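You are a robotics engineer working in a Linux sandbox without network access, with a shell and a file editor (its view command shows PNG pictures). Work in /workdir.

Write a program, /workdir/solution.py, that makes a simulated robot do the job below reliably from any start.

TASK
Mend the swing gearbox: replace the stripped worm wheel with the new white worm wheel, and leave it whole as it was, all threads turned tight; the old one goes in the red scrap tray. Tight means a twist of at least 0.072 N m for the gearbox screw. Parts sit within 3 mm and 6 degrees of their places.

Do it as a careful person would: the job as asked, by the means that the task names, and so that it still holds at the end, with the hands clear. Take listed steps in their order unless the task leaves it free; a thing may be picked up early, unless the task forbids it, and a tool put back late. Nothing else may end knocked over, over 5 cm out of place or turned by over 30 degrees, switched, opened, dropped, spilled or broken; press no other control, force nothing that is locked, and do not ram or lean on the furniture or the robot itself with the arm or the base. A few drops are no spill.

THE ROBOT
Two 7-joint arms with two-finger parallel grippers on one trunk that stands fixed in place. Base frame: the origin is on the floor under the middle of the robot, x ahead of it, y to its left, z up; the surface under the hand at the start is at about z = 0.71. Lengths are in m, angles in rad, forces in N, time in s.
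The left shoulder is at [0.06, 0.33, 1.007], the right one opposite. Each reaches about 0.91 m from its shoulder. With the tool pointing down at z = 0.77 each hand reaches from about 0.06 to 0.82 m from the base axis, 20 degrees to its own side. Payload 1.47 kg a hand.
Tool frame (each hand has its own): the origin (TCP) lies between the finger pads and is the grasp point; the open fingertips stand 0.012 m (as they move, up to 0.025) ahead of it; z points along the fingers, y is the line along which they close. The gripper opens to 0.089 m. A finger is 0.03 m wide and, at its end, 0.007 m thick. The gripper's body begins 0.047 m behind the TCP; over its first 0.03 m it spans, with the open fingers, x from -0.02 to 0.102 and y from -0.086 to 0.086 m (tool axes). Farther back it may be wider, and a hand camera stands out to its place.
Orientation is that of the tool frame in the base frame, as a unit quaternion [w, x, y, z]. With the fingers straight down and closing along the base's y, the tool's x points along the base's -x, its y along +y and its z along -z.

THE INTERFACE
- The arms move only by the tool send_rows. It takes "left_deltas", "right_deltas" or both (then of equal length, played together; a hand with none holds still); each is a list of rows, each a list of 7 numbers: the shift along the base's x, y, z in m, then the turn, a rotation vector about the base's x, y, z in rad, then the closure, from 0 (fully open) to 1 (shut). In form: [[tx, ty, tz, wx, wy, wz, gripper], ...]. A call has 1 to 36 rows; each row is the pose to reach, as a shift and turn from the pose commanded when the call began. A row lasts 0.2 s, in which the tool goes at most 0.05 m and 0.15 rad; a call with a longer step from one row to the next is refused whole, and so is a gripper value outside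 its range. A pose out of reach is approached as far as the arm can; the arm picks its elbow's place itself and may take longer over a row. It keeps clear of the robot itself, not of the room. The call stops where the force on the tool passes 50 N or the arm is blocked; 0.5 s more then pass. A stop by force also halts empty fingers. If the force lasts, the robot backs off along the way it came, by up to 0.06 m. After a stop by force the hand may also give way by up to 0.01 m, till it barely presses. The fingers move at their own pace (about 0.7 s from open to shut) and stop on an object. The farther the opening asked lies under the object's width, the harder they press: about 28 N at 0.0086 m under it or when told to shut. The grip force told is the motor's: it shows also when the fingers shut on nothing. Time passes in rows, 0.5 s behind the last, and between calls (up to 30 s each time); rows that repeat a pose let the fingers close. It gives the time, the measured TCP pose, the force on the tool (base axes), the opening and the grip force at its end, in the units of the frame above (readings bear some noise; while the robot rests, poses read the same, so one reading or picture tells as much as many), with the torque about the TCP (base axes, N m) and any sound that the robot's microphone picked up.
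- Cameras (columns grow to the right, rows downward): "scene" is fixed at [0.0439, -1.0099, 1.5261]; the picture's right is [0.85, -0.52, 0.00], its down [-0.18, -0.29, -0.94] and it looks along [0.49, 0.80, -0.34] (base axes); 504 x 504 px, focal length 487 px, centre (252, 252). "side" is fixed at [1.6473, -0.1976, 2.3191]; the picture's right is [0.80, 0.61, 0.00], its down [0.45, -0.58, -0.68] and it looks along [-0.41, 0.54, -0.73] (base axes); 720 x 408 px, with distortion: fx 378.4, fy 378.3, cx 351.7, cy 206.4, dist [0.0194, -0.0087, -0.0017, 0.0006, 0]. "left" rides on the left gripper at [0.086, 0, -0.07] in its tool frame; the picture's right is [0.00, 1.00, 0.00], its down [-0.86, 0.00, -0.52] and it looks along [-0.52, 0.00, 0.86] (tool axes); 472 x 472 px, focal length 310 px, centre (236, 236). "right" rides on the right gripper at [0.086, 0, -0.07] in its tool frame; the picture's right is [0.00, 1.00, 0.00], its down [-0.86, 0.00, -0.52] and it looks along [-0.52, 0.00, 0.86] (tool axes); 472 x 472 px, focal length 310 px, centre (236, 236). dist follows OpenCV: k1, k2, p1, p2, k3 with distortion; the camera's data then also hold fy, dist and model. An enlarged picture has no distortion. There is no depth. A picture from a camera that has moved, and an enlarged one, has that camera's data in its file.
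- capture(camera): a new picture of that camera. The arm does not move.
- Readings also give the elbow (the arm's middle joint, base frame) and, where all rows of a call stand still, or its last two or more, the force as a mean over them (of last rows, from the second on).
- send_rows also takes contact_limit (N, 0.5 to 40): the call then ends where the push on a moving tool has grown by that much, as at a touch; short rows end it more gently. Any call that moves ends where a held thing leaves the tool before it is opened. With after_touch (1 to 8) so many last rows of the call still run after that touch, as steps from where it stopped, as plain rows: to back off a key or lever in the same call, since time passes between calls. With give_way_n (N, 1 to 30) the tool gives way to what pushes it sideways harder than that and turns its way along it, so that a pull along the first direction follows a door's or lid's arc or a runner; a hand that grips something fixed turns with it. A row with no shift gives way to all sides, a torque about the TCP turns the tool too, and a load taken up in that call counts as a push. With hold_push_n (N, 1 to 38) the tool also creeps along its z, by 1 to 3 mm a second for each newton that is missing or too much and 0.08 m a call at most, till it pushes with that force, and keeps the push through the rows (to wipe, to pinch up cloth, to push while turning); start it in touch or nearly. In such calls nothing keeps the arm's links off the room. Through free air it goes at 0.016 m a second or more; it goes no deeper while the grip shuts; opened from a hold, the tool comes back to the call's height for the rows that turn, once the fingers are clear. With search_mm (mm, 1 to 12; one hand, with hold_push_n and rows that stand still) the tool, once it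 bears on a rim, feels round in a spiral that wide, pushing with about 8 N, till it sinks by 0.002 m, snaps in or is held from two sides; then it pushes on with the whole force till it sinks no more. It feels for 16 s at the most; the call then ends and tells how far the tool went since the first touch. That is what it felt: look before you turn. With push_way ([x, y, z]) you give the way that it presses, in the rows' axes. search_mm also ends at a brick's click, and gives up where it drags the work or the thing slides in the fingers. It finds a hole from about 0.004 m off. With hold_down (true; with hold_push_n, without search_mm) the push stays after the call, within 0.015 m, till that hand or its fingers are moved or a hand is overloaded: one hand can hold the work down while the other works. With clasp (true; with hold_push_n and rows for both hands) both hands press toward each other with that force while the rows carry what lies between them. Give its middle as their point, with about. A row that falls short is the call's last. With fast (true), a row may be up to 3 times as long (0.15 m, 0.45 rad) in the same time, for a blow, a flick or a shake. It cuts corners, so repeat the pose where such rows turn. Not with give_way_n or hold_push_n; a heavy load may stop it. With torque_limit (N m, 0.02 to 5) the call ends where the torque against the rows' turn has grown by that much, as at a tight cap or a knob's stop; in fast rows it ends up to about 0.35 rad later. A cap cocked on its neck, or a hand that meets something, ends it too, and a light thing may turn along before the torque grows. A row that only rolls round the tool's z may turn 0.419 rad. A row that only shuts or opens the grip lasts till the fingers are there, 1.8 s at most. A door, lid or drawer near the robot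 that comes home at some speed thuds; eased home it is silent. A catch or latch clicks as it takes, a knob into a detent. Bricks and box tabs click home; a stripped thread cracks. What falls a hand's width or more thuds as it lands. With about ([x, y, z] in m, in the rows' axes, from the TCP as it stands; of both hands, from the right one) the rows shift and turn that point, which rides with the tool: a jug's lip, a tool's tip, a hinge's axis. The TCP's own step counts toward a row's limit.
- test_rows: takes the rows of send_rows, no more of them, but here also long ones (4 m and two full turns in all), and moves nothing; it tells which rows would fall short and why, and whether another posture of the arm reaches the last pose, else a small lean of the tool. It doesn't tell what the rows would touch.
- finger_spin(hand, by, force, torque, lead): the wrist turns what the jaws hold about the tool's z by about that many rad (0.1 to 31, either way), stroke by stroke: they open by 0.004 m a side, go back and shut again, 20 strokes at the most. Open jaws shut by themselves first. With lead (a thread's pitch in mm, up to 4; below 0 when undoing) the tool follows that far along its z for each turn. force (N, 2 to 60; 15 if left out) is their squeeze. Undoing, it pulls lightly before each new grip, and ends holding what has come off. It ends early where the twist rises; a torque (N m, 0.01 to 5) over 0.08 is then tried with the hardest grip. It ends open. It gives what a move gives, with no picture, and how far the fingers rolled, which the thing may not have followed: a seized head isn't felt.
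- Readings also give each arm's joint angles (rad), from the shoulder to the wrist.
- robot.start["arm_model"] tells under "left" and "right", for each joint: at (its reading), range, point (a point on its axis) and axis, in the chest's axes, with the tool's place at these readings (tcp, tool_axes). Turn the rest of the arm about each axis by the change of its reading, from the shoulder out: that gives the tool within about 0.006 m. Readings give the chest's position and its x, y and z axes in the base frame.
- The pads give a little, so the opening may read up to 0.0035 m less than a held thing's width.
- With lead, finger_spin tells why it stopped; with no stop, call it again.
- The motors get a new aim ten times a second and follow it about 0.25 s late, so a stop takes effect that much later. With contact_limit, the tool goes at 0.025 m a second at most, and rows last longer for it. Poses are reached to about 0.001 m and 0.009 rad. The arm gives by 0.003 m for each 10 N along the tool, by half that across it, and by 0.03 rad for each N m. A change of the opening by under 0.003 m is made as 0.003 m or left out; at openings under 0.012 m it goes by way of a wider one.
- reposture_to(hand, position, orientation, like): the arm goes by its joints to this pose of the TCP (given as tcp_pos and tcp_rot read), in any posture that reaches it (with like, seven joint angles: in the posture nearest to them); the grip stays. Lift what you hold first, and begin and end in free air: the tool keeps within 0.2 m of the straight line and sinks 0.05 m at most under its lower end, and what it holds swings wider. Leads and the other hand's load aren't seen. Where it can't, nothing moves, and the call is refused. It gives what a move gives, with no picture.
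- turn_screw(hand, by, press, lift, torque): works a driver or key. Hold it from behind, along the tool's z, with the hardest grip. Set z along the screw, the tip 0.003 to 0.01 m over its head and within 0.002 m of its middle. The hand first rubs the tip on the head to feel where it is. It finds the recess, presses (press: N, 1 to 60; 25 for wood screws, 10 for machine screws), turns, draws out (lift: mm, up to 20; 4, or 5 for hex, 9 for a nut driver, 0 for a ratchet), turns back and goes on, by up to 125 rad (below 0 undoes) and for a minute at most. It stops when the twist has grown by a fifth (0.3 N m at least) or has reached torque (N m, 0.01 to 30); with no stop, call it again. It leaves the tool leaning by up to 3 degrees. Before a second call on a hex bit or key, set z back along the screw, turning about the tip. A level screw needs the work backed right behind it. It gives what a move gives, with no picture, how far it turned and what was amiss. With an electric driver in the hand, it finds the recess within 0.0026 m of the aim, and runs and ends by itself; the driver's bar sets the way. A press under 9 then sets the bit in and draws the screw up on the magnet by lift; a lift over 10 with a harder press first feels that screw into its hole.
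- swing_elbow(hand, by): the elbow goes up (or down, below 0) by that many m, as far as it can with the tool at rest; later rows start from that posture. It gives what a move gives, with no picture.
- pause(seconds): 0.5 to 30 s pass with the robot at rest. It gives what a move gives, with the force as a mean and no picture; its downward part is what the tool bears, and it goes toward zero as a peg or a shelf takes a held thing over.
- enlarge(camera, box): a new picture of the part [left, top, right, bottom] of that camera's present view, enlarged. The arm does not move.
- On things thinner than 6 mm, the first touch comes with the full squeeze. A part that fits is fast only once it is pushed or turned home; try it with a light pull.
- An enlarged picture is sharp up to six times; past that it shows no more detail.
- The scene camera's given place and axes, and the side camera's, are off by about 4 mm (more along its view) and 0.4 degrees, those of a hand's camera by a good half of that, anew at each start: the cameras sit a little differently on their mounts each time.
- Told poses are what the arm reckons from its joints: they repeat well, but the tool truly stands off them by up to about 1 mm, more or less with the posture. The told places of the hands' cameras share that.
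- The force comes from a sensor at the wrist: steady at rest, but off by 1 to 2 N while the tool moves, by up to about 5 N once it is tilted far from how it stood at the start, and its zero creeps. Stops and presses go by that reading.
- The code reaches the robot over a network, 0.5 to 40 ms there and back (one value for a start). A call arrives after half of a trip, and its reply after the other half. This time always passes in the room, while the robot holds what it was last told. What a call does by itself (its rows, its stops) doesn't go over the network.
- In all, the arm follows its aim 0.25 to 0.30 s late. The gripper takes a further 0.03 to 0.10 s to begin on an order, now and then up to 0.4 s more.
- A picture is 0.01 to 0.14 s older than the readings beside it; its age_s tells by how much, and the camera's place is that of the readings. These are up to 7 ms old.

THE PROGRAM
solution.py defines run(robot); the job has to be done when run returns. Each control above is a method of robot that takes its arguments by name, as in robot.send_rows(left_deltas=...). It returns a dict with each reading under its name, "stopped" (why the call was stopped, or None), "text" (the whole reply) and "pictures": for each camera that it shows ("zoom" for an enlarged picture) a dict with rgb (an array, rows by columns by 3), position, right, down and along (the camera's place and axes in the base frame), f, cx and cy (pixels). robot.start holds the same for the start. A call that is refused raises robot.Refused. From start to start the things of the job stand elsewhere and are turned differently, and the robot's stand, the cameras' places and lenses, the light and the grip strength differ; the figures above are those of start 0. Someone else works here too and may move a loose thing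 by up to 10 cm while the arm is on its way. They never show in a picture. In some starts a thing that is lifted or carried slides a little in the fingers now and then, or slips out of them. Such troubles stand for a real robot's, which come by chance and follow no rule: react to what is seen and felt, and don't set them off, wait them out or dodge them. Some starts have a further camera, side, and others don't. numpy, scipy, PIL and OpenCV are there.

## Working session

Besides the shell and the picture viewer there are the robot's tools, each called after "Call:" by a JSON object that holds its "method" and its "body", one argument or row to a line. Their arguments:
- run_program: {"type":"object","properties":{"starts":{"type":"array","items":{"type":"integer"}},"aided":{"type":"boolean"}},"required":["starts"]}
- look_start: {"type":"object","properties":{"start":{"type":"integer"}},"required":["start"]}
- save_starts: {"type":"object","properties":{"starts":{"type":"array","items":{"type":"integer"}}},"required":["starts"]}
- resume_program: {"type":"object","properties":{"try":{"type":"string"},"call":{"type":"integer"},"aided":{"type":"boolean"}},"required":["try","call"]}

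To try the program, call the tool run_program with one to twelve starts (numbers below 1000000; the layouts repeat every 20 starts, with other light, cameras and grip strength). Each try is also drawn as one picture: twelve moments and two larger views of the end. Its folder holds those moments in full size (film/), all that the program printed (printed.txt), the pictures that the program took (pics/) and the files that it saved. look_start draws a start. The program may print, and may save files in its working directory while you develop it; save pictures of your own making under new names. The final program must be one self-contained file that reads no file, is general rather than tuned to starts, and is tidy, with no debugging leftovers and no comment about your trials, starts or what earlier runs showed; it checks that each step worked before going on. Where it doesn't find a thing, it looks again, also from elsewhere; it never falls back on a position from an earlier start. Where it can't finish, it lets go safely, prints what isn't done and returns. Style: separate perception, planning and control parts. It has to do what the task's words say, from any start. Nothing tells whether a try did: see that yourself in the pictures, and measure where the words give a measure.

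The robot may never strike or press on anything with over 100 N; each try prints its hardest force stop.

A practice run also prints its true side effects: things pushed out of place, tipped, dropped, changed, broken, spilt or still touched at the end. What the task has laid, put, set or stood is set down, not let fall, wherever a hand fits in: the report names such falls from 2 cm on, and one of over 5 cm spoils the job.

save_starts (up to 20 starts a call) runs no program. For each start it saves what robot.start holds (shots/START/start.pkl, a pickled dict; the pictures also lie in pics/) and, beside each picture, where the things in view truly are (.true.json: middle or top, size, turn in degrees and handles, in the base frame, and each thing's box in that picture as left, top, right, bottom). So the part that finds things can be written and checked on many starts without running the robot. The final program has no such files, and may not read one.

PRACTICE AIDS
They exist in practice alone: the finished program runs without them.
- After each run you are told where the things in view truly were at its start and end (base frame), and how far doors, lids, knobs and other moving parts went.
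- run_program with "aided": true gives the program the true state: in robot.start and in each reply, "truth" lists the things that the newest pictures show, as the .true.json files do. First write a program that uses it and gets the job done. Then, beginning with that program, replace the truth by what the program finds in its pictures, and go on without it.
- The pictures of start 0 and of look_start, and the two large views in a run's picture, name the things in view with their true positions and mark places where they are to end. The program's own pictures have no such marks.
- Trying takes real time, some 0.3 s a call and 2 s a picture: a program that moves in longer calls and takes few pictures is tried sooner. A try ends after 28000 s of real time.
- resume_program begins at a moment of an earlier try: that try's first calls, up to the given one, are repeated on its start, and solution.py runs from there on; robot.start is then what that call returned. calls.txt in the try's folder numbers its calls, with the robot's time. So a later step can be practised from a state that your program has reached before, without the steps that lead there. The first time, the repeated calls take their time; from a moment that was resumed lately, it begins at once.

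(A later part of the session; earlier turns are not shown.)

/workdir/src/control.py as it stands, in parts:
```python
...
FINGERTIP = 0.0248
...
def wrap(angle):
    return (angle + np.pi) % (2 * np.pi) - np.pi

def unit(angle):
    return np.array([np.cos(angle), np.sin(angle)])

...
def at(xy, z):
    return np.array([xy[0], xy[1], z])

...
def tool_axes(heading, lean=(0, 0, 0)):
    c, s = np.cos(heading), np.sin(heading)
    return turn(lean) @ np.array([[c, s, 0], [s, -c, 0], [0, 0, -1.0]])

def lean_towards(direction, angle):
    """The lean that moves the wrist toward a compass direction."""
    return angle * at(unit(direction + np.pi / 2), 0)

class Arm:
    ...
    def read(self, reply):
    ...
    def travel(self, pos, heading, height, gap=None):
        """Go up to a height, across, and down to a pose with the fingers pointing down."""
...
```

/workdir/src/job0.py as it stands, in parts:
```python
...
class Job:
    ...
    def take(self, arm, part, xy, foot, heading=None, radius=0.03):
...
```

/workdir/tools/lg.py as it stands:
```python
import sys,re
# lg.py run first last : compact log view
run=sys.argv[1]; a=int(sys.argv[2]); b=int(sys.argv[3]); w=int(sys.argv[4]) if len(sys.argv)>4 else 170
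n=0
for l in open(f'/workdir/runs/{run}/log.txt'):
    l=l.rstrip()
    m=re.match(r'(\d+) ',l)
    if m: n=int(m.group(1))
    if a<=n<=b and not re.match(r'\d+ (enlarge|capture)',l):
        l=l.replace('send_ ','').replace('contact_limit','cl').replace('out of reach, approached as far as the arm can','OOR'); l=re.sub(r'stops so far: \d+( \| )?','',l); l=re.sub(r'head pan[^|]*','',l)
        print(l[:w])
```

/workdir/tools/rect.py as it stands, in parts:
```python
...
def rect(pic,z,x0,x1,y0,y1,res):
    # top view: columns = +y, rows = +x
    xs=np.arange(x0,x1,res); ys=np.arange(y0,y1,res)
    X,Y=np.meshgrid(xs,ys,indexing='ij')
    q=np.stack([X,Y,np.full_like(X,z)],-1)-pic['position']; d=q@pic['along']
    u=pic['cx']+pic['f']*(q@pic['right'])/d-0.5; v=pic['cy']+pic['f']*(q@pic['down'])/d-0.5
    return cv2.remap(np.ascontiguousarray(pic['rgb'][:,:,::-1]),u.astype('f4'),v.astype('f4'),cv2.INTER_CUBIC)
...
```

```bash
cd /workdir; cat > tools/lay.py <<'E'
import json,glob,numpy as np
def layout(s):
    T={}
    for f in sorted(glob.glob(f'/workdir/shots/{s}/pics/*.true.json')):
        d=json.load(open(f))
        for t in (d['things'] if isinstance(d,dict) and 'things' in d else d):
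            if t['name']!='gearbox screw': T[t['name']]=t
    return T
if __name__=='__main__':
  for s in range(20):
    T=layout(s); g=np.array(T['black gearbox cover']['centre'][:2])
    print(s,g,T['pedestal fan motor']['yaw'],'L %.3f R %.3f'%(np.linalg.norm(g-[.06,.33]),np.linalg.norm(g-[.06,-.33])),'board',T['gear board']['centre'][:2],'tray',T['red scrap tray']['centre'][:2],'wheel',T['white worm wheel']['centre'][:2])
E
python tools/lay.py; grep -h -A3 -i 'test' runs/0*/printed.txt | cut -c1-300 | head -12; python tools/lg.py 017_start8 19 26 330;  python tools/lg.py 017_start17 19 24 330
```

```text
0 [ 0.498 -0.151] -88.0 L 0.651 R 0.473 board [0.515, -0.34] tray [0.509, 0.087] wheel [0.536, -0.286]
1 [ 0.665 -0.005] -90.0 L 0.692 R 0.687 board [0.66, -0.186] tray [0.676, 0.24] wheel [0.717, -0.14]
2 [ 0.528 -0.041] -91.0 L 0.597 R 0.550 board [0.615, -0.24] tray [0.621, 0.181] wheel [0.673, -0.203]
3 [ 0.464 -0.148] -83.0 L 0.626 R 0.443 board [0.612, -0.342] tray [0.612, 0.05] wheel [0.616, -0.312]
4 [ 0.464 -0.101] -97.0 L 0.591 R 0.464 board [0.515, -0.29] tray [0.523, 0.143] wheel [0.53, -0.282]
5 [0.534 0.001] -95.0 L 0.577 R 0.578 board [0.609, -0.205] tray [0.624, 0.239] wheel [0.61, -0.142]
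6 [ 0.502 -0.108] -91.0 L 0.622 R 0.495 board [0.515, -0.29] tray [0.525, 0.121] wheel [0.524, -0.291]
7 [ 0.501 -0.05 ] -88.0 L 0.582 R 0.522 board [0.615, -0.24] tray [0.611, 0.193] wheel [0.616, -0.232]
8 [ 0.499 -0.08 ] -42.0 L 0.601 R 0.505 board [0.512, -0.296] tray [0.515, 0.133] wheel [0.529, -0.261]
9 [ 0.472 -0.093] -94.0 L 0.590 R 0.475 board [0.565, -0.29] tray [0.568, 0.138] wheel [0.569, -0.257]
10 [ 0.472 -0.056] -92.0 L 0.565 R 0.495 board [0.515, -0.24] tray [0.518, 0.199] wheel [0.52, -0.265]
11 [ 0.396 -0.138] -136.0 L 0.576 R 0.387 board [0.515, -0.34] tray [0.514, 0.107] wheel [0.582, -0.362]
12 [ 0.608 -0.104] -92.0 L 0.699 R 0.593 board [0.61, -0.295] tray [0.622, 0.143] wheel [0.667, -0.273]
13 [ 0.459 -0.002] -75.0 L 0.519 R 0.517 board [0.515, -0.19] tray [0.515, 0.23] wheel [0.572, -0.187]
14 [ 0.464 -0.144] -92.0 L 0.623 R 0.445 board [0.515, -0.34] tray [0.515, 0.109] wheel [0.574, -0.318]
15 [ 0.532 -0.049] -92.0 L 0.605 R 0.549 board [0.565, -0.24] tray [0.571, 0.191] wheel [0.62, -0.164]
16 [ 0.576 -0.052] -84.0 L 0.642 R 0.586 board [0.615, -0.24] tray [0.619, 0.181] wheel [0.661, -0.153]
17 [ 0.41  -0.036] -73.0 L 0.506 R 0.457 board [0.565, -0.29] tray [0.568, 0.102] wheel [0.595, -0.282]
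18 [ 0.349 -0.039] -136.0 L 0.469 R 0.410 board [0.51, -0.244] tray [0.519, 0.212] wheel [0.587, -0.253]
19 [ 0.461 -0.051] -98.0 L 0.553 R 0.489 board [0.515, -0.24] tray [0.518, 0.206] wheel [0.579, -0.221]
19 20 r 0.4993 -0.0794 0.8422 F -0.1 1.3 0.3 Tz -0.01 o 0.0216 J7 0.569 n=3
##   truth motor nest [0.45, -0.19, 0.44] -90.0 0
##   truth red side cutters [0.931, -0.042, 0.719] 45.0 0
##   inhand gripped cream pull knob [-0.4  0.5 19.2] 0 -42.0
21 23 l 0.3714 -0.0155 0.9177 F 0.0 -0.1 -0.2 Tz 0.01 o 0.0 J7 3.063 n=9 left hand OOR: row 9 (row 9: the arm would meet the robot's body; short by 0.007 m and 0.035 rad)
22 24 l 0.3714 -0.0154 0.918 F 0.2 -0.1 -0.2 Tz 0.02 o 0.0 J7 3.061 n=4 left hand OOR: row 1 (row 1: the arm would meet the robot's body; short by 0.031 m and 0.0 rad)
23 24 l 0.3714 -0.0154 0.918 F 0.1 -0.2 -0.3 Tz 0.03 o 0.0 J7 3.061 n=1 left hand OOR: row 1 (row 1: the arm would meet the robot's body; short by 0.037 m and 0.0 rad)
24 25 l 0.3714 -0.0154 0.918 F 0.2 -0.1 -0.1 Tz 0.02 o 0.0 J7 3.061 n=1 cl=5 left hand OOR: row 1 (row 1: the arm would meet the robot's body; short by 0.018 m and 0.0 rad)
25 26 l 0.3714 -0.0153 0.9169 F 0.3 -0.1 -0.3 Tz 0.03 o 0.0 J7 3.063 n=7 hold_push_n=22 push_way=[0, 0, -1] hold_down=True left hand OOR: row 1 (row 1: the arm would meet the robot's body; short by 0.0 m and 0.0 rad)
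19 21 r 0.411 -0.0352 0.8415 F 0.7 2.7 0.3 Tz 0.02 o 0.0216 J7 0.813 n=3
##   inhand gripped cream pull knob [-0.7  1.  18.5] 0 -73.0
21 24 l 0.2992 0.0994 0.9321 F 0.3 -0.4 -0.2 Tz 0.05 o 0.0 J7 2.939 n=10 left hand OOR: row 9 (row 9: the arm would meet the robot's body; short by 0.01 m and 0.052 rad)
22 25 l 0.3045 0.0871 0.9211 F 0.0 -0.2 -0.2 Tz 0.03 o 0.0 J7 3.018 n=4 left hand OOR: row 1 (row 1: the arm would meet the robot's body; short by 0.017 m and 0.0 rad)
23 26 l 0.3045 0.0874 0.9213 F 0.0 -0.2 -0.3 Tz 0.04 o 0.0 J7 3.016 n=1 left hand OOR: row 1 (row 1: the arm would meet the robot's body; short by 0.037 m and 0.0 rad)
24 26 l 0.3045 0.0873 0.9213 F -0.1 -0.4 -0.4 Tz 0.06 o 0.0 J7 3.016 n=1 cl=5 left hand OOR: row 1 (row 1: the arm would meet the robot's body; short by 0.018 m and 0.0 rad)
```

```bash
cd /workdir; cat src/control.py > solution.py; cat >> solution.py <<'E'

def run(robot):
    L,R=Arm(robot,'left'),Arm(robot,'right')
    L.travel([0.38,0.25,1.0],0.0,1.0,gap=0); R.travel([0.38,-0.3,1.0],0.0,1.0,gap=0)
    print(L.reply['left_joint angles'],R.reply['right_joint angles'])
    f=open('map.txt','w'); shown=0
    for arm,sides in ((L,(80,100,120,140,160,180)),(R,(190,210,230,250,270,290))):
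      for sgn in (-1,1):
        print(arm.side,sgn,sides)
        for x in (0.33,0.42,0.54,0.68):
          line=''
          for y in (-0.17,-0.08,0.02):
            for sd in sides:
                side=np.radians(sd); g=np.array([x,y]); lean=lean_towards(side,np.radians(60)); heading=wrap(side+sgn*np.pi/2)
                z=tool_axes(heading,lean)[:,2]
                press=at(g+0.028*unit(side),0.7827)-FINGERTIP*z
                via=press+at(0.07*unit(side),0.10)
                rows=arm.rows([(via,heading/2,lean/2,0),(via,heading,lean,0),(press,heading,lean,0)])
                try:
                    r=robot.test_rows(**{arm.side+'_deltas':rows}); t=r['text']
                except robot.Refused as e: t='REFUSED '+str(e)
                print(arm.side,sgn,x,y,sd,t.replace('\n',' | '),file=f,flush=True)
                if shown<2: print({k:v for k,v in r.items()}); shown+=1
                line+='x' if 'short' in t and 'row' in t and 'short by' in t else '.'
            line+=' '
          print(x,line)
E
```

```text
(no output)
```

Call:
{"method": "run_program", "body": {
  "starts": [0],
  "aided": true
}}

```text
start 0: the program ran to its end; ended at 18 s after 290 calls; force stops 0; side effects: none; picture: runs/018_start0/film.png
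truly, at the start (base frame, m): pedestal fan motor middle [0.497, -0.101, 0.766], turned -88.0 degrees; white worm wheel middle [0.536, -0.286, 0.736], turned 135.0 degrees; black gearbox cover middle [0.498, -0.151, 0.788], turned -88.0 degrees; gearbox screw middle [0.466, -0.122, 0.773], turned -88.0 degrees; gearbox screw middle [0.468, -0.182, 0.773], turned -88.0 degrees; gearbox screw middle [0.53, -0.18, 0.773], turned -88.0 degrees; cream pull knob middle [0.498, -0.151, 0.823], turned -88.0 degrees; gear scrap top [0.509, 0.087, 0.714], turned -80.0 degrees; blue screwdriver middle [0.467, -0.34, 0.733], turned -90.0 degrees; gear board middle [0.515, -0.34, 0.721], turned -90.0 degrees; red scrap tray middle [0.509, 0.087, 0.722], turned -80.0 degrees; gearbox leaflet middle [0.706, -0.098, 0.844], turned -90.0 degrees; copper wire middle [0.63, 0.333, 0.718]
truly, at the end (base frame, m): pedestal fan motor middle [0.497, -0.101, 0.766], turned -88.0 degrees; white worm wheel middle [0.536, -0.286, 0.736], turned 135.0 degrees; black gearbox cover middle [0.498, -0.151, 0.788], turned -88.0 degrees; gearbox screw middle [0.466, -0.122, 0.773], turned -88.0 degrees; gearbox screw middle [0.468, -0.182, 0.773], turned -88.0 degrees; gearbox screw middle [0.53, -0.18, 0.773], turned -88.0 degrees; cream pull knob middle [0.498, -0.151, 0.823], turned -88.0 degrees; gear scrap top [0.509, 0.087, 0.714], turned -80.0 degrees; blue screwdriver middle [0.467, -0.34, 0.733], turned -90.0 degrees; gear board middle [0.515, -0.34, 0.721], turned -90.0 degrees; red scrap tray middle [0.509, 0.087, 0.722], turned -80.0 degrees; copper wire middle [0.63, 0.333, 0.718]; gearbox leaflet middle [0.706, -0.098, 0.844], turned -90.0 degrees
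', 'truth': [{'name': 'pedestal fan motor', 'centre': [0.497, -0.101, 0.766], 'size': [0.2, 0.11, 0.112], 'yaw': -88.0, 'tilt': 0, 'foot_top_z': [0.71, 0.822]}, {'name': 'white worm wheel', 'centre': [0.536, -0.286, 0.736], 'size': [0.029, 0.029, 0.036], 'yaw': 135.0, 'tilt': 0, 'foot_top_z': [0.718, 0.754]}, {'name': 'black gearbox cover', 'centre': [0.498, -0.151, 0.788], 'size': [0.078, 0.076, 0.031], 'yaw': -88.0, 'tilt': 0, 'foot_top_z': [0.773, 0.804]}, {'name': 'gearbox screw', 'centre': [0.466, -0.122, 0.773], 'size': [0.009, 0.009, 0.015], 'yaw': -88.0, 'tilt': 0, 'foot_top_z': [0.765, 0.78]}, {'name': 'gearbox screw', 'centre': [0.468, -0.182, 0.773], 'size': [0.009, 0.009, 0.015], 'yaw': -88.0, 'tilt': 0, 'foot_top_z': [0.765, 0.78]}, {'name': 'gearbox screw', 'centre': [0.53, -0.18, 0.773], 'size': [0.009, 0.009, 0.015], 'yaw': -88.0, 'tilt': 0, 'foot_top_z': [0.765, 0.78]}, {'name': 'cream pull knob', 'centre': [0.498, -0.151, 0.823], 'size': [0.022, 0.022, 0.026], 'yaw': -88.0, 'tilt': 0, 'foot_top_z': [0.81, 0.836]}, {'name': 'gear scrap', 'top': [0.509, 0.087, 0.714], 'size': [0.104, 0.104], 'yaw': -80.0}, {'name': 'blue screwdriver', 'centre': [0.467, -0.34, 0.733], 'size': [0.204, 0.034, 0.031], 'yaw': -90.0, 'tilt': 0, 'foot_top_z': [0.718, 0.749], 'handles': [[0.467, -0.284, 0.733]]}, {'name': 'gear board', 'centre': [0.515, -0.34, 0.721], 'size': [0.225, 0.16, 0.022], 'yaw': -90.0, 'tilt': 0, 'foot_top_z': [0.71, 0.732]}, {'name': 'red scrap tray', 'centre': [0.509, 0.087, 0.722], 'size': [0.11, 0.11, 0.025], 'yaw': -80.0, 'tilt': 0, 'foot_top_z': [0.71, 0.735]}, {'name': 'copper wire', 'centre': [0.63, 0.333, 0.718], 'corners': [[0.967, 0.082, 0.748], [0.35, 0.745, 0.754], [0.35, 0.745, 0.754], [0.923, 0.067, 0.711]], 'top_z': 0.778}, {'name': 'gearbox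 leaflet', 'centre': [0.706, -0.098, 0.844], 'size': [0.42, 0.193, 0.265], 'yaw': -90.0, 'tilt': 0, 'foot_top_z': [0.711, 0.976]}], 'pictures': {}}
0.33 ....xx .....x ..xxx. 
0.42 ....xx .....x ....x. 
0.54 ...... .....x ...... 
0.68 ...... ...... ...... 
left 1 (80, 100, 120, 140, 160, 180)
0.33 .....x ...... ..xx.. 
0.42 ...... ...... ...... 
0.54 ...... ...... ...... 
0.68 x..... ...... ...... 
right -1 (190, 210, 230, 250, 270, 290)
0.33 xxx... .xxx.. ..x... 
0.42 xxx... ...... ...... 
0.54 ...... ...... ...... 
0.68 .....x .....x .....x 
right 1 (190, 210, 230, 250, 270, 290)
0.33 xxx... xxxx.. .xx... 
0.42 xxx... xx.... ...... 
0.54 ...... ...... ...... 
0.68 .....x .....x .....x
```

```bash
cd /workdir; sed -n '1,2p;5,6p' runs/018_start0/map.txt | cut -c1-420; sed -E 's/^[a-z]+ -?1 [-0-9.]+ [-0-9.]+ [0-9]+ //; s/[0-9]+\.[0-9]+/N/g' runs/018_start0/map.txt | cut -c1-150 | sort | uniq -c | sort -rn | head -12; head -c 600 runs/018_start0/printed.txt
```

```text
left -1 0.33 -0.17 80 every row is in reach
left -1 0.33 -0.17 100 every row is in reach
left -1 0.33 -0.17 160 left hand would fall short: row 3 (row 3: the arm would meet the robot's body; short by 0.08 m and 0.0 rad; another posture of the arm reaches the last pose)
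left -1 0.33 -0.17 180 left hand would fall short: row 2, 3 (row 2: the arm would meet the robot's body; short by 0.0 m and 0.384 rad; another posture of the arm reaches the last pose)
    243 every row is in reach
      6 right hand would fall short: row 2, 3 (row 2: the arm is stretched; short by N m and N rad; another posture of the arm reaches the last pose)
      5 right hand would fall short: row 2, 3 (row 2: joint 2, 4 at its end (1 is at the shoulder); short by N m and N rad; another posture of the arm reaches
      5 left hand would fall short: row 2, 3 (row 2: the arm would meet the robot's body; short by N m and N rad; another posture of the arm reaches the last 
      4 right hand would fall short: row 2, 3 (row 2: joint 4, 7 at its end (1 is at the shoulder); short by N m and N rad; another posture of the arm reaches
      4 left hand would fall short: row 2, 3 (row 2: joint 4 at its end (1 is at the shoulder); short by N m and N rad; another posture of the arm reaches the
      3 right hand would fall short: row 2, 3 (row 2: the arm would meet the robot's body; short by N m and N rad; another posture of the arm reaches the last
      3 right hand would fall short: row 1, 2, 3 (row 1: joint 2, 4 at its end (1 is at the shoulder); short by N m and N rad; another posture of the arm reac
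      3 left hand would fall short: row 3 (row 3: the arm would meet the robot's body; short by N m and N rad; another posture of the arm reaches the last pos
      2 right hand would fall short: row 2, 3 (row 2: joint 4 at its end (1 is at the shoulder); short by N m and N rad; another posture of the arm reaches th
      2 right hand would fall short: row 2, 3 (row 2: joint 2, 4 at its end (1 is at the shoulder); short by N m and N rad; no clear posture reaches the last 
      2 right hand would fall short: row 2 (row 2: the arm would meet the robot's body; short by N m and N rad; another posture of the arm reaches the last po
[0.267, -0.506, -0.023, 2.421, -0.007, 1.223, 0.25] [0.548, -0.579, -0.375, 2.433, -0.211, 1.26, 0.3]
left -1 (80, 100, 120, 140, 160, 180)
{'stopped': None, 'text': 'every row is in reach', 'every row is in reach': '', 'truth': [{'name': 'pedestal fan motor', 'centre': [0.497, -0.101, 0.766], 'size': [0.2, 0.11, 0.112], 'yaw': -88.0, 'tilt': 0, 'foot_top_z': [0.71, 0.822]}, {'name': 'white worm wheel', 'centre': [0.536, -0.286, 0.736], 'size': [0.029, 0.029, 0.036], 'yaw': 135.0, 'tilt': 0, 'foot_top_z': [0.718, 0.754]}, {'name': 'black gearbox cover', 'centre': [0.498, -0.151, 0.788], 'size'
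```

```bash
cd /workdir; cat > tools/pics.py <<'E'
import pickle,glob,cv2,numpy as np,os
def load(run,n):
    q=pickle.load(open(f'/workdir/runs/{run}/p{n:03d}.pkl','rb')); q['rgb']=cv2.imread(f'/workdir/runs/{run}/p{n:03d}.png')[:,:,::-1].copy(); q['n']=n; q['run']=run; return q
def labelled(run,test):
    for f in sorted(glob.glob(f'/workdir/runs/{run}/p*.pkl')):
        q=pickle.load(open(f,'rb'))
        if test(q['label']): yield load(run,int(os.path.basename(f)[1:-4]))
def T(q,name): return [t for t in (q['truth'] or []) if t['name']==name]
def sheet(out,ims,cols,size=None):
    if size: ims=[cv2.resize(i,(size,size),interpolation=cv2.INTER_AREA if i.shape[0]>size else cv2.INTER_CUBIC) for i in ims]
    ims=list(ims)
    while len(ims)%cols: ims.append(np.zeros_like(ims[0]))
    cv2.imwrite(out,np.vstack([np.hstack(ims[i:i+cols]) for i in range(0,len(ims),cols)])[:,:,::-1])
E
cat > tmp/m1.py <<'E'
import sys; sys.path.insert(0,'tools')
from pics import *; from rect import rect
ims=[]
for run,items in (('017_start18',[(7,'cream pull knob'),(477,'cream pull knob'),(44,'gearbox screw'),(277,'gearbox screw'),(253,'black gearbox cover'),(232,'brass clutch collar'),(210,'white worm wheel'),(192,'stripped worm wheel')]),):
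  for n,name in items:
    q=load(run,n); ts=T(q,name); t=min(ts,key=lambda t:np.linalg.norm(np.array(t['centre'][:2])-q['tcp'][:2])); c=t['centre']; z=t['foot_top_z'][1]
    h=0.008 if 'screw' in name else 0.02
    im=rect(q,z,c[0]-h,c[0]+h,c[1]-h,c[1]+h,h/190)[:380,:380,::-1].copy()
    im=(255*(im/255.)**0.7).astype('u1')
    for k in range(int(2000*h)+1): cv2.line(im,(int(k*0.19/h),0),(int(k*0.19/h),12 if k%5==0 else 6),(0,255,0))
    ims.append(im); print(n,name,c,z,q['rgb'].shape,q['f'])
sheet('tmp/g1.png',ims,4)
E
python tmp/m1.py
```

```text
Traceback (most recent call last):
  File "/workdir/tmp/m1.py", line 6, in <module>
    q=load(run,n); ts=T(q,name); t=min(ts,key=lambda t:np.linalg.norm(np.array(t['centre'][:2])-q['tcp'][:2])); c=t['centre']; z=t['foot_top_z'][1]
                                   ~~~^^^^^^^^^^^^^^^^^^^^^^^^^^^^^^^^^^^^^^^^^^^^^^^^^^^^^^^^^^^^^^^^^^^^^^^^
  File "/workdir/tmp/m1.py", line 6, in <lambda>
    q=load(run,n); ts=T(q,name); t=min(ts,key=lambda t:np.linalg.norm(np.array(t['centre'][:2])-q['tcp'][:2])); c=t['centre']; z=t['foot_top_z'][1]
                                                                                                ~~~~~~~~^^^^
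TypeError: 'NoneType' object is not subscriptable
```

View /workdir/tmp/g1.png

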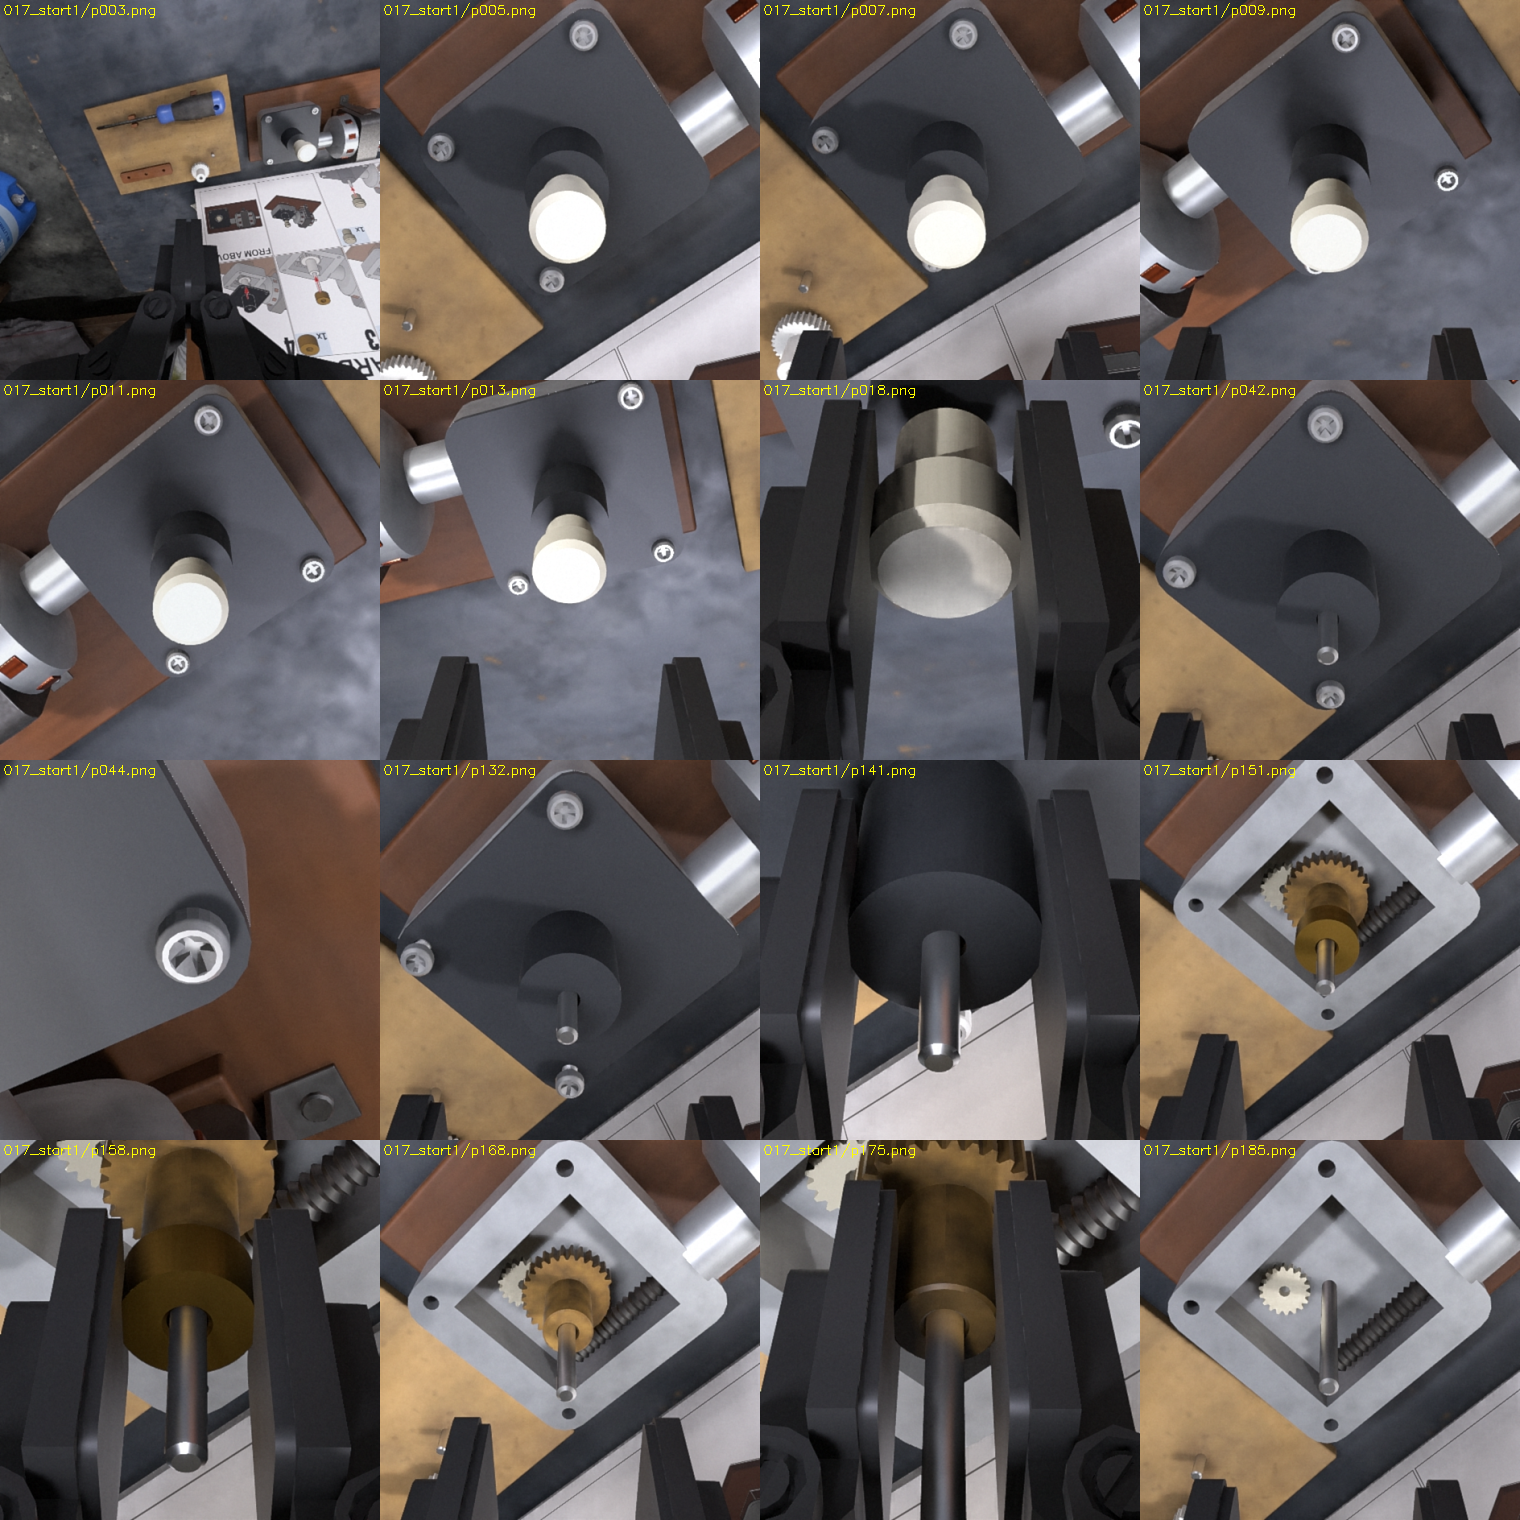

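```bash
cd /workdir; cat >> tools/pics.py <<'E'
def tool(q):
    r,d,a=(np.array(q[k]) for k in('right','down','along'))
    x=-0.8563*d-0.5166*a; z=-0.5166*d+0.8563*a
    return np.array(q['position'])-0.086*x+0.07*z,np.stack([x,r,z],1)
E
sed -i "s/q\['tcp'\]\[:2\]/tool(q)[0][:2]/" tmp/m1.py; python tmp/m1.py
```

```text
7 cream pull knob [0.349, -0.039, 0.823] 0.836 (472, 472, 3) 785.5
477 cream pull knob [0.349, -0.18, 0.723] 0.736 (472, 472, 3) 1378.2
44 gearbox screw [0.349, 0.004, 0.773] 0.78 (472, 472, 3) 1826.2
277 gearbox screw [0.323, 0.055, 0.713] 0.721 (472, 472, 3) 1826.2
253 black gearbox cover [0.24, -0.121, 0.725] 0.741 (472, 472, 3) 745.4
232 brass clutch collar [0.25, 0.06, 0.715] 0.72 (472, 472, 3) 1378.2
210 white worm wheel [0.587, -0.253, 0.736] 0.754 (472, 472, 3) 1378.2
192 stripped worm wheel [0.5, -0.09, 0.728] 0.746 (472, 472, 3) 1698.8
```

View /workdir/tmp/g1.png

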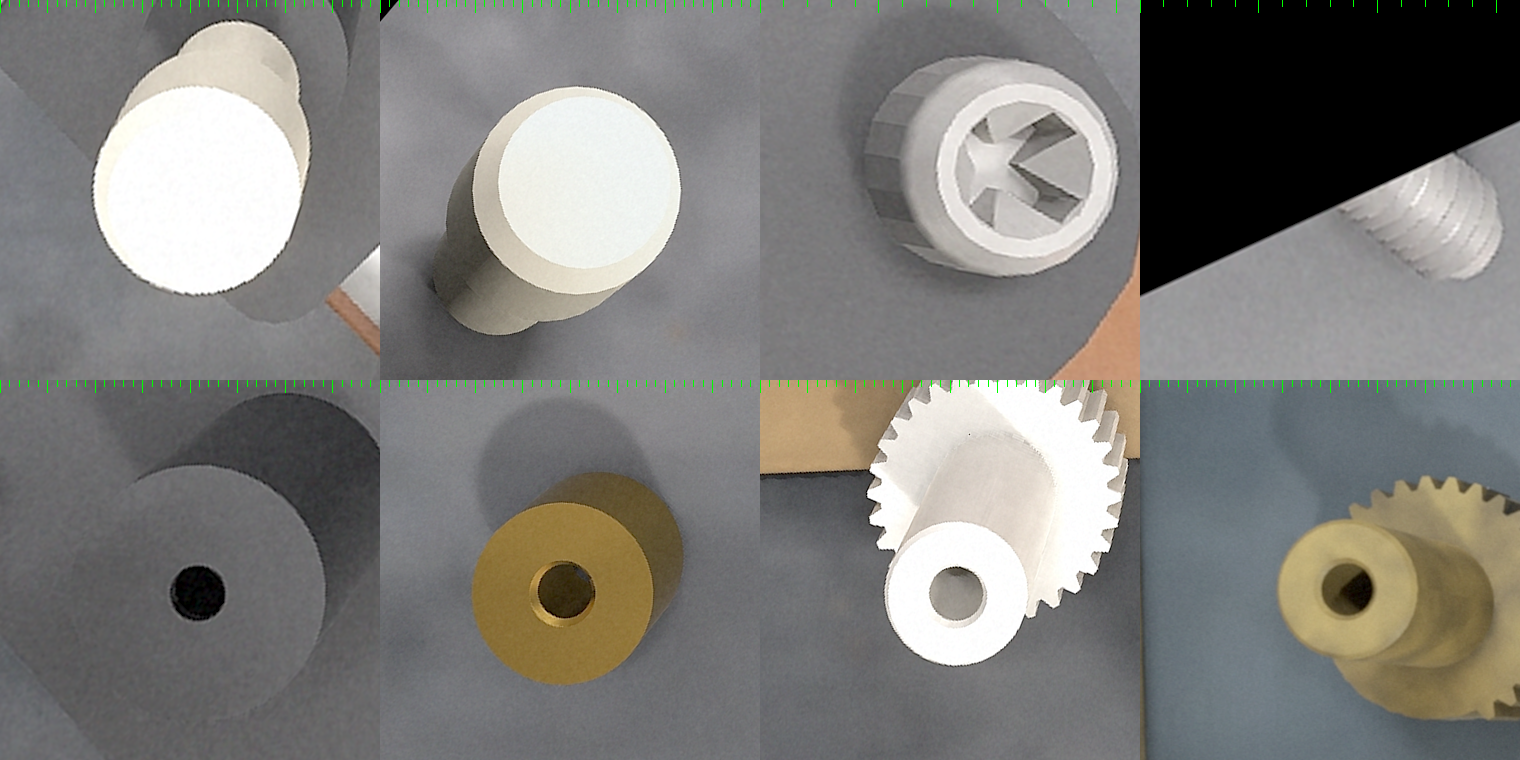

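```bash
cd /workdir; cat > src/a_head.py <<'E'
"""Mend the swing gearbox of a pedestal fan: swap its stripped worm wheel for the new one.

The right hand takes the gearbox apart and builds it up again. The left hand holds the motor
down while the knob is pulled, brings the old wheel to the tray, and holds the screwdriver while
the right hand changes its grip on it.
"""
from dataclasses import dataclass

import cv2
import numpy as np
from scipy.optimize import least_squares
from scipy.spatial.transform import Rotation

# ---------------------------------------------------------------------------------------------
# Geometry
# ---------------------------------------------------------------------------------------------

UP = np.array([0.0, 0.0, 1.0])


class Unfinished(Exception):
    """A step of the job could not be done."""


def wrap(angle):
    return (angle + np.pi) % (2 * np.pi) - np.pi


def unit(angle):
    return np.array([np.cos(angle), np.sin(angle)])


def bearing(vector):
    return float(np.arctan2(vector[1], vector[0]))


def length(vector):
    return float(np.linalg.norm(vector))


def at(xy, z):
    return np.array([xy[0], xy[1], z])


def turn(rotation_vector):
    return Rotation.from_rotvec(rotation_vector).as_matrix()


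def tool_axes(heading, lean=(0, 0, 0)):
    """Axes of a tool that points down, camera side toward heading, and is then turned by lean."""
    c, s = unit(heading)
    return turn(lean) @ np.array([[c, s, 0], [s, -c, 0], [0, 0, -1.0]])


def lean_towards(direction, angle):
    """The lean that brings the wrist toward a compass direction."""
    return angle * at(unit(direction + np.pi / 2), 0)


# ---------------------------------------------------------------------------------------------
# The shapes of the hand and of the work (m)
# ---------------------------------------------------------------------------------------------

FULL_GAP = 0.089
FINGERTIP = 0.0248
CAMERA_OFFSET = np.array([0.086, 0.0, -0.07])
SHOULDERS = {"left": np.array([0.06, 0.33]), "right": np.array([0.06, -0.33])}

TABLE = 0.71
BOARD_TOP = TABLE + 0.008
TRAY_FLOOR = TABLE + 0.004
HOUSING_TOP = TABLE + 0.063
SPINDLE_TOP = TABLE + 0.113
PLATE = 0.0037
HEAD = 0.0036
HEAD_TOP = HOUSING_TOP + PLATE + HEAD
THREAD = 0.005
SCREW_PATTERN = np.array([[0.030, 0.031], [-0.030, 0.031], [-0.030, -0.031]])
DRIVER_AXIS = TABLE + 0.0235

WHOLE, FAR, NEAR = 0, 1, -1
EITHER, BRIGHT, DARK = 0, 1, -1


@dataclass(frozen=True)
class Rim:
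    """A circular edge: how far under the top it lies, which half shows, how its inside looks."""
    radius: float
    drop: float = 0.0
    arc: int = WHOLE
    shade: int = EITHER


@dataclass(frozen=True)
class Part:
    """A part on the spindle: its size, how deep the fingers take it, and where its foot sits."""
    name: str
    height: float
    width: float
    depth: float
    seat: float
    colour: str
    rims: tuple

    @property
    def hang(self):
        """How far the foot hangs under the grasp point."""
        return FINGERTIP + self.height - self.depth


WHEEL_RIMS = (Rim(0.0074), Rim(0.003, shade=DARK))
KNOB = Part("knob", 0.026, 0.0216, 0.019, TABLE + 0.100, "white",
            (Rim(0.009, 0, FAR, BRIGHT), Rim(0.0109, 0.0023, WHOLE, BRIGHT)))
COVER = Part("cover", 0.031, 0.0268, 0.017, HOUSING_TOP, "black",
             (Rim(0.0135), Rim(0.0029, shade=DARK)))
COLLAR = Part("collar", 0.010, 0.0187, 0.0088, TABLE + 0.080, "brass",
              (Rim(0.0095), Rim(0.003, 0.0003)))
OLD_WHEEL = Part("stripped wheel", 0.036, 0.0145, 0.015, TABLE + 0.044, "brass", WHEEL_RIMS)
NEW_WHEEL = Part("white wheel", 0.036, 0.0145, 0.015, TABLE + 0.044, "white", WHEEL_RIMS)
HEAD_RIMS = (Rim(0.0045, 0.001, FAR, BRIGHT), Rim(0.0045, HEAD, NEAR, BRIGHT))
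HOLE_RIMS = (Rim(0.0024, shade=DARK),)

E
cat > src/b_sight.py <<'E'

# ---------------------------------------------------------------------------------------------
# Perception
# ---------------------------------------------------------------------------------------------

class View:
    """A picture and the camera that took it; mount is the camera's error in its own axes."""

    def __init__(self, picture, mount=np.zeros(6)):
        told = np.array([picture["right"], picture["down"], picture["along"]]).T
        self.picture = picture
        self.eye = np.array(picture["position"]) + told @ mount[:3]
        self.axes = told @ turn(mount[3:])
        self.focal = picture["f"]
        self.middle = np.array([picture["cx"], picture["cy"]]) - 0.5

    def pixel(self, points):
        seen = (points - self.eye) @ self.axes
        return self.middle + self.focal * seen[..., :2] / np.maximum(seen[..., 2:], 1e-6)

    def ray(self, pixel):
        return self.axes @ np.append((np.asarray(pixel) - self.middle) / self.focal, 1)

    def ground(self, pixel, z):
        ray = self.ray(pixel)
        return (self.eye + ray * (z - self.eye[2]) / ray[2])[:2]

    def grain(self, point):
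        """The size of one pixel at a point."""
        return length(point - self.eye) / self.focal

    def from_above(self, grid, z):
        """The picture laid on a level plane, and which cells of the grid it covers."""
        places = grid.places()
        pixels = self.pixel(np.dstack([places, np.full(places.shape[:2], z)])).astype(np.float32)
        rgb = self.picture["rgb"]
        image = cv2.remap(rgb.astype(np.float32) / 255, pixels, None, cv2.INTER_LINEAR,
                          borderMode=cv2.BORDER_REPLICATE)
        return image, ((pixels >= 0) & (pixels <= np.array(rgb.shape[1::-1]) - 1)).all(axis=2)


class Grid:
    """A square of cells around a centre; rows run along x and columns along y."""

    def __init__(self, centre, half, step):
        self.count, self.step = 2 * int(half / step) + 1, step
        self.corner = np.asarray(centre)[:2] - step * (self.count // 2)

    def places(self):
        return self.corner + self.step * np.moveaxis(np.indices((self.count, self.count)), 0, -1)

    def cell(self, xy):
        cell = np.rint((xy - self.corner) / self.step).astype(int).clip(0, self.count - 1)
        return cell[..., 0], cell[..., 1]

    def peak(self, scores, near, within):
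        """The best place within a distance of a point, and its score."""
        places = self.places()
        allowed = np.where(np.linalg.norm(places - near, axis=2) <= within, scores, -np.inf)
        cell = np.unravel_index(np.argmax(allowed), allowed.shape)
        return places[cell], float(allowed[cell])


def blur(image, sigma):
    return cv2.GaussianBlur(image, (0, 0), sigma)


def correlate(field, kernel):
    """The real part of the correlation of a complex field with a complex kernel."""
    return sum(cv2.filter2D(np.float32(take(field)), -1, np.float32(take(kernel)),
                            borderType=cv2.BORDER_CONSTANT) for take in (np.real, np.imag))


def colour_mask(image, colour):
    """Which pixels have a colour, by tests that leave room for the cameras' casts."""
    red, green, blue = np.moveaxis(blur(image, 1), -1, 0)
    warmth = (red - blue) / (red + blue + 0.03)
    redness = (red - green) / (red + green + 0.03)
    if colour == "white":
        return (np.abs(warmth) < 0.18) & (green > 0.5)
    if colour == "black":
        return (np.abs(warmth) < 0.25) & (green < 0.6)
    if colour == "brass":
        return (warmth > 0.13) & (redness < 0.6 * warmth)
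    if colour == "red":
        return (redness > 0.27) & (redness > 0.8 * warmth)
    return (warmth < -0.25) & (blue > 1.25 * green)


def rim_scores(view, grid, rims, top):
    """For each cell, how well the picture's edges follow the rims of a part that stands there."""
    away = bearing(grid.places().mean(axis=(0, 1)) - view.eye[:2])
    total = 0
    for rim in rims:
        image, covered = view.from_above(grid, top - rim.drop)
        down, across = np.gradient(blur(image, 1.2), axis=(0, 1))
        slope = (down + 1j * across) * covered[..., None]
        energy = np.mean(np.abs(slope) ** 2, axis=2).astype(np.float32)
        contrast = blur(energy, 2.5) + 3 * np.median(energy[covered] if covered.any() else 0) + 2e-6
        cells = rim.radius / grid.step
        rows, columns = np.mgrid[-int(cells) - 3:int(cells) + 4, -int(cells) - 3:int(cells) + 4]
        angle = np.arctan2(columns, rows)
        ring = np.exp(-(np.hypot(rows, columns) - cells) ** 2) * (rim.arc * np.cos(angle - away) >= 0)
        ring /= ring.sum()
        if rim.shade == EITHER:
            total += correlate(np.mean(slope ** 2, axis=2) / contrast, ring * np.exp(2j * angle))
        else:
            field = np.mean(slope * np.abs(slope), axis=2) / contrast
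            total += correlate(field, -rim.shade * ring * np.exp(1j * angle))
    return total / len(rims)


def find_rims(view, rims, top, near, within, colour=None):
    """The most likely place of a round thing near a point, and its score (1 is a clear outline)."""
    radius = max(rim.radius for rim in rims)
    grid = Grid(near, within + radius + 0.003, max(0.8 * view.grain(at(near, top)), 0.00018))
    scores = rim_scores(view, grid, rims, top)
    if colour:
        tinted = colour_mask(view.from_above(grid, top)[0], colour).astype(np.float32)
        scores = scores * np.minimum(1, 1.5 * blur(tinted, 0.5 * radius / grid.step))
    return grid.peak(scores, near, within)


def screw_places(centre, axis):
    return centre + SCREW_PATTERN @ np.array([unit(axis), unit(axis + np.pi / 2)])


@dataclass
class Pattern:
    """The three screws or screw holes as seen; axis points from the spindle to the motor."""
    centre: np.ndarray
    axis: float
    places: np.ndarray
    scores: np.ndarray


def find_pattern(view, rims, top, near, within, axis=None):
    """The pattern of screws or holes near a point, turned about like axis if that is given."""
    grid = Grid(near, within + 0.052, max(0.8 * view.grain(at(near, top)), 0.00025))
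    scores = rim_scores(view, grid, rims, top)
    play = 0.0008 + grid.step
    spread = cv2.dilate(scores.clip(0, 1), np.ones((2 * int(play / grid.step) + 1,) * 2))
    centres = Grid(near, within, play).places().reshape(-1, 1, 2)
    angles = np.arange(-np.pi, np.pi, 0.02) if axis is None else axis + np.arange(-0.7, 0.7, 0.02)
    fits = np.array([np.sqrt(spread[grid.cell(screw_places(centres, a))]).sum(axis=1) for a in angles])
    best_angle, best_centre = np.unravel_index(np.argmax(fits), fits.shape)
    guesses = screw_places(centres[best_centre], angles[best_angle])
    places, marks = map(np.array, zip(*(grid.peak(scores, guess, 2 * play) for guess in guesses)))
    weights = marks.clip(0.05, 1)[:, None] ** 2
    pose = least_squares(lambda p: ((screw_places(p[:2], p[2]) - places) * weights).ravel() * 1000,
                         [*centres[best_centre, 0], angles[best_angle]]).x
    return Pattern(pose[:2], pose[2], places, marks)


def calibrate(sightings):
    """The camera's mounting error, from views of the closed gearbox from different sides.

    Each sighting is a view with the screw pattern and the knob's place as found in it.
    """
    heights = [HEAD_TOP] * 3 + [KNOB.seat + KNOB.height]

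    def misfit(guess):
        mount, centre, axis = guess[:6], guess[6:8], guess[8]
        errors = [mount[:3] / 0.002, mount[3:] / 0.004]
        for view, pattern, knob in sightings:
            mended = View(view.picture, mount)
            for seen, true, z in zip([*pattern.places, knob], [*screw_places(centre, axis), centre], heights):
                errors.append((mended.ground(view.pixel(at(seen, z)), z) - true) / 0.0002)
        return np.concatenate(errors)

    first = sightings[0][1]
    return least_squares(misfit, [0] * 6 + [*first.centre, first.axis], x_scale=0.001, loss="soft_l1").x[:6]

E
cat > tools/use.py <<'E'
import sys; sys.path.insert(0,'/workdir/tools')
from pics import *
for f in ('a_head','b_sight'): exec(open(f'/workdir/src/{f}.py').read())
np.set_printoptions(precision=2,suppress=True,linewidth=170)
NAMES={'knob':'cream pull knob','cover':'black gearbox cover','collar':'brass clutch collar','stripped wheel':'stripped worm wheel','white wheel':'white worm wheel'}
PARTS={NAMES[p.name]:p for p in (KNOB,COVER,COLLAR,OLD_WHEEL,NEW_WHEEL)}
def start(s):
    d=pickle.load(open(f'/workdir/shots/{s}/start.pkl','rb')); return d
E
cat > tmp/t1.py <<'E'
exec(open('tools/use.py').read())
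import time
for run in ('017_start1','017_start18','017_start8','017_start17'):
    S=[]
    for q in labelled(run,lambda l:l=='calibrate'):
        t=T(q,'black gearbox cover')[0]; c=np.array(t['centre'][:2]); v=View(q); t0=time.time()
        k,ks=find_rims(v,KNOB.rims,0.836,c,0.012,'white'); p=find_pattern(v,HEAD_RIMS,HEAD_TOP,k,0.004)
        print(run,q['n'],(k-c)*1000,round(ks,2),(p.centre-c)*1000,round(np.degrees(wrap(p.axis-np.pi))-t['yaw'],1),p.scores,round(time.time()-t0,2))
        if p.scores.min()>0.4: S.append((v,p,k))
    m=calibrate(S); print('mount',m*1000)
    for v,p,k in S:
        v=View(v.picture,m); k,ks=find_rims(v,KNOB.rims,0.836,c,0.012,'white'); p=find_pattern(v,HEAD_RIMS,HEAD_TOP,k,0.004)
        R=np.array([unit(p.axis),unit(p.axis+np.pi/2)])
        print('   ',(k-c)*1000,(p.centre-c)*1000,((p.places-k)@R.T*1000).ravel())
    pickle.dump(m,open(f'tmp/mount_{run}.pkl','wb'))
E
python tmp/t1.py
```

```text
017_start1 5 [-0.18 -2.2 ] 1.31 [-0.25 -2.14] -0.1 [1.5  1.44 1.6 ] 0.3
017_start1 7 [-0.54 -1.98] 1.25 [-0.12 -2.07] -0.3 [1.36 1.5  0.75] 0.23
017_start1 9 [-0.72  2.34] 1.25 [-1.44  2.7 ] -0.5 [0.68 0.71 0.99] 0.23
017_start1 11 [-1.11  2.6 ] 1.23 [-1.74  3.4 ] -0.8 [0.8  0.81 1.11] 0.21
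mount [ 1.42 -0.73 -2.98  2.08  1.15  0.09]
    [-0.74  0.19] [-0.89  0.42] [ 30.19  31.06 -29.81  31.19 -29.69 -30.81]
    [-0.72 -0.  ] [-0.74  0.19] [ 29.87  30.87 -29.63  31.13 -29.37 -30.87]
    [-0.54 -0.  ] [-0.8   0.19] [ 29.51  30.98 -29.51  33.27 -29.76 -31.23]
    [-0.75 -0.  ] [-1.18  0.54] [ 31.13  31.86 -29.63  32.66 -29.64 -31.34]
017_start18 5 [2.42 1.3 ] 0.82 [2.29 1.89] 0.6 [1.37 1.48 1.65] 0.2
017_start18 7 [1.26 0.18] 1.0 [1.05 0.79] 0.4 [1.24 1.45 1.73] 0.22
017_start18 9 [-3.42  0.36] 0.79 [-2.75  1.09] 1.5 [0.84 0.67 0.78] 0.24
017_start18 11 [-2.39  0.55] 0.89 [-2.74  1.62] 1.8 [0.82 0.71 0.8 ] 0.23
mount [-0.   -0.01  1.01  8.34 -3.47 -2.08]
    [0.19 1.11] [-0.19  1.66] [ 29.95  31.56 -29.8   31.37 -29.78 -29.97]
    [-0.54  0.18] [-0.83  0.64] [ 29.75  31.4  -29.65  31.18 -29.76 -29.99]
    [-1.08  0.36] [-0.69  1.23] [ 30.77  31.47 -28.28  31.08 -29.34 -30.78]
    [-0.18  0.73] [-0.22  2.2 ] [ 31.38  32.27 -29.25  32.95 -29.25 -30.87]
017_start8 5 [-2.59  0.74] 1.64 [-2.49  0.78] -0.1 [1.44 1.66 1.56] 0.21
017_start8 7 [-2.7  0.9] 1.32 [-2.57  1.11] -0.2 [1.42 1.77 1.59] 0.22
017_start8 9 [2.7 0. ] 1.28 [1.2  0.95] -0.8 [0.85 0.67 0.91] 0.2
017_start8 11 [2.21 0.  ] 1.41 [1.38 0.5 ] -0.4 [0.77 0.76 1.02] 0.22
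mount [ 1.2   1.99 -1.03  0.03 -0.06 -0.8 ]
    [-0.37  0.56] [-0.39  0.59] [ 29.96  30.99 -29.87  30.96 -29.96 -30.99]
    [-0.36  0.54] [-0.41  0.75] [ 30.02  30.91 -29.63  30.84 -29.85 -31.1 ]
    [0.36 0.18] [-0.81  1.06] [ 32.33  32.05 -28.55  31.14 -29.13 -31.46]
    [0. 0.] [-0.54  0.48] [ 32.37  31.67 -30.16  30.7  -29.51 -31.1 ]
017_start17 5 [-1.47  0.37] 1.34 [-1.85  0.92] 0.4 [1.34 1.47 1.51] 0.25
017_start17 7 [-1.26  0.18] 1.31 [-1.39  0.56] 0.1 [1.35 1.51 0.59] 0.24
017_start17 9 [0.9  3.24] 0.94 [0.63 3.46] -0.8 [0.66 0.8  0.77] 0.23
017_start17 11 [0.92 3.14] 0.94 [-0.21  3.73] -0.2 [0.81 0.89 0.84] 0.24
mount [ 1.73  0.03 -0.09 -1.75  0.2  -0.48]
    [-0.37  1.84] [-0.65  2.21] [ 30.39  31.12 -29.55  31.21 -29.52 -30.86]
    [-0.18  1.62] [-0.31  2.  ] [ 30.2   30.99 -29.42  31.03 -29.41 -30.97]
    [-0.18  1.8 ] [-0.5   2.07] [ 29.7   31.47 -29.26  31.92 -29.77 -31.71]
    [-0.37  1.85] [-1.44  2.45] [ 31.8   32.71 -29.17  32.29 -29.86 -31.47]
```

```bash
cd /workdir; cat > tmp/t2.py <<'E'
exec(open('tools/use.py').read())
ims=[]
for run in ('017_start1','017_start18','017_start8','017_start17'):
    m=pickle.load(open(f'tmp/mount_{run}.pkl','rb'))
    for n in (5,9,11):
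        q=load(run,n); v=View(q,m)
        for t in T(q,'gearbox screw'):
            im,_=v.from_above(Grid(t['centre'],0.008,0.0001),HEAD_TOP); ims.append((im*255).astype('u1'))
sheet('tmp/g1.png',ims,9,150)
E
python tmp/t2.py && echo ok
```

```text
ok
```

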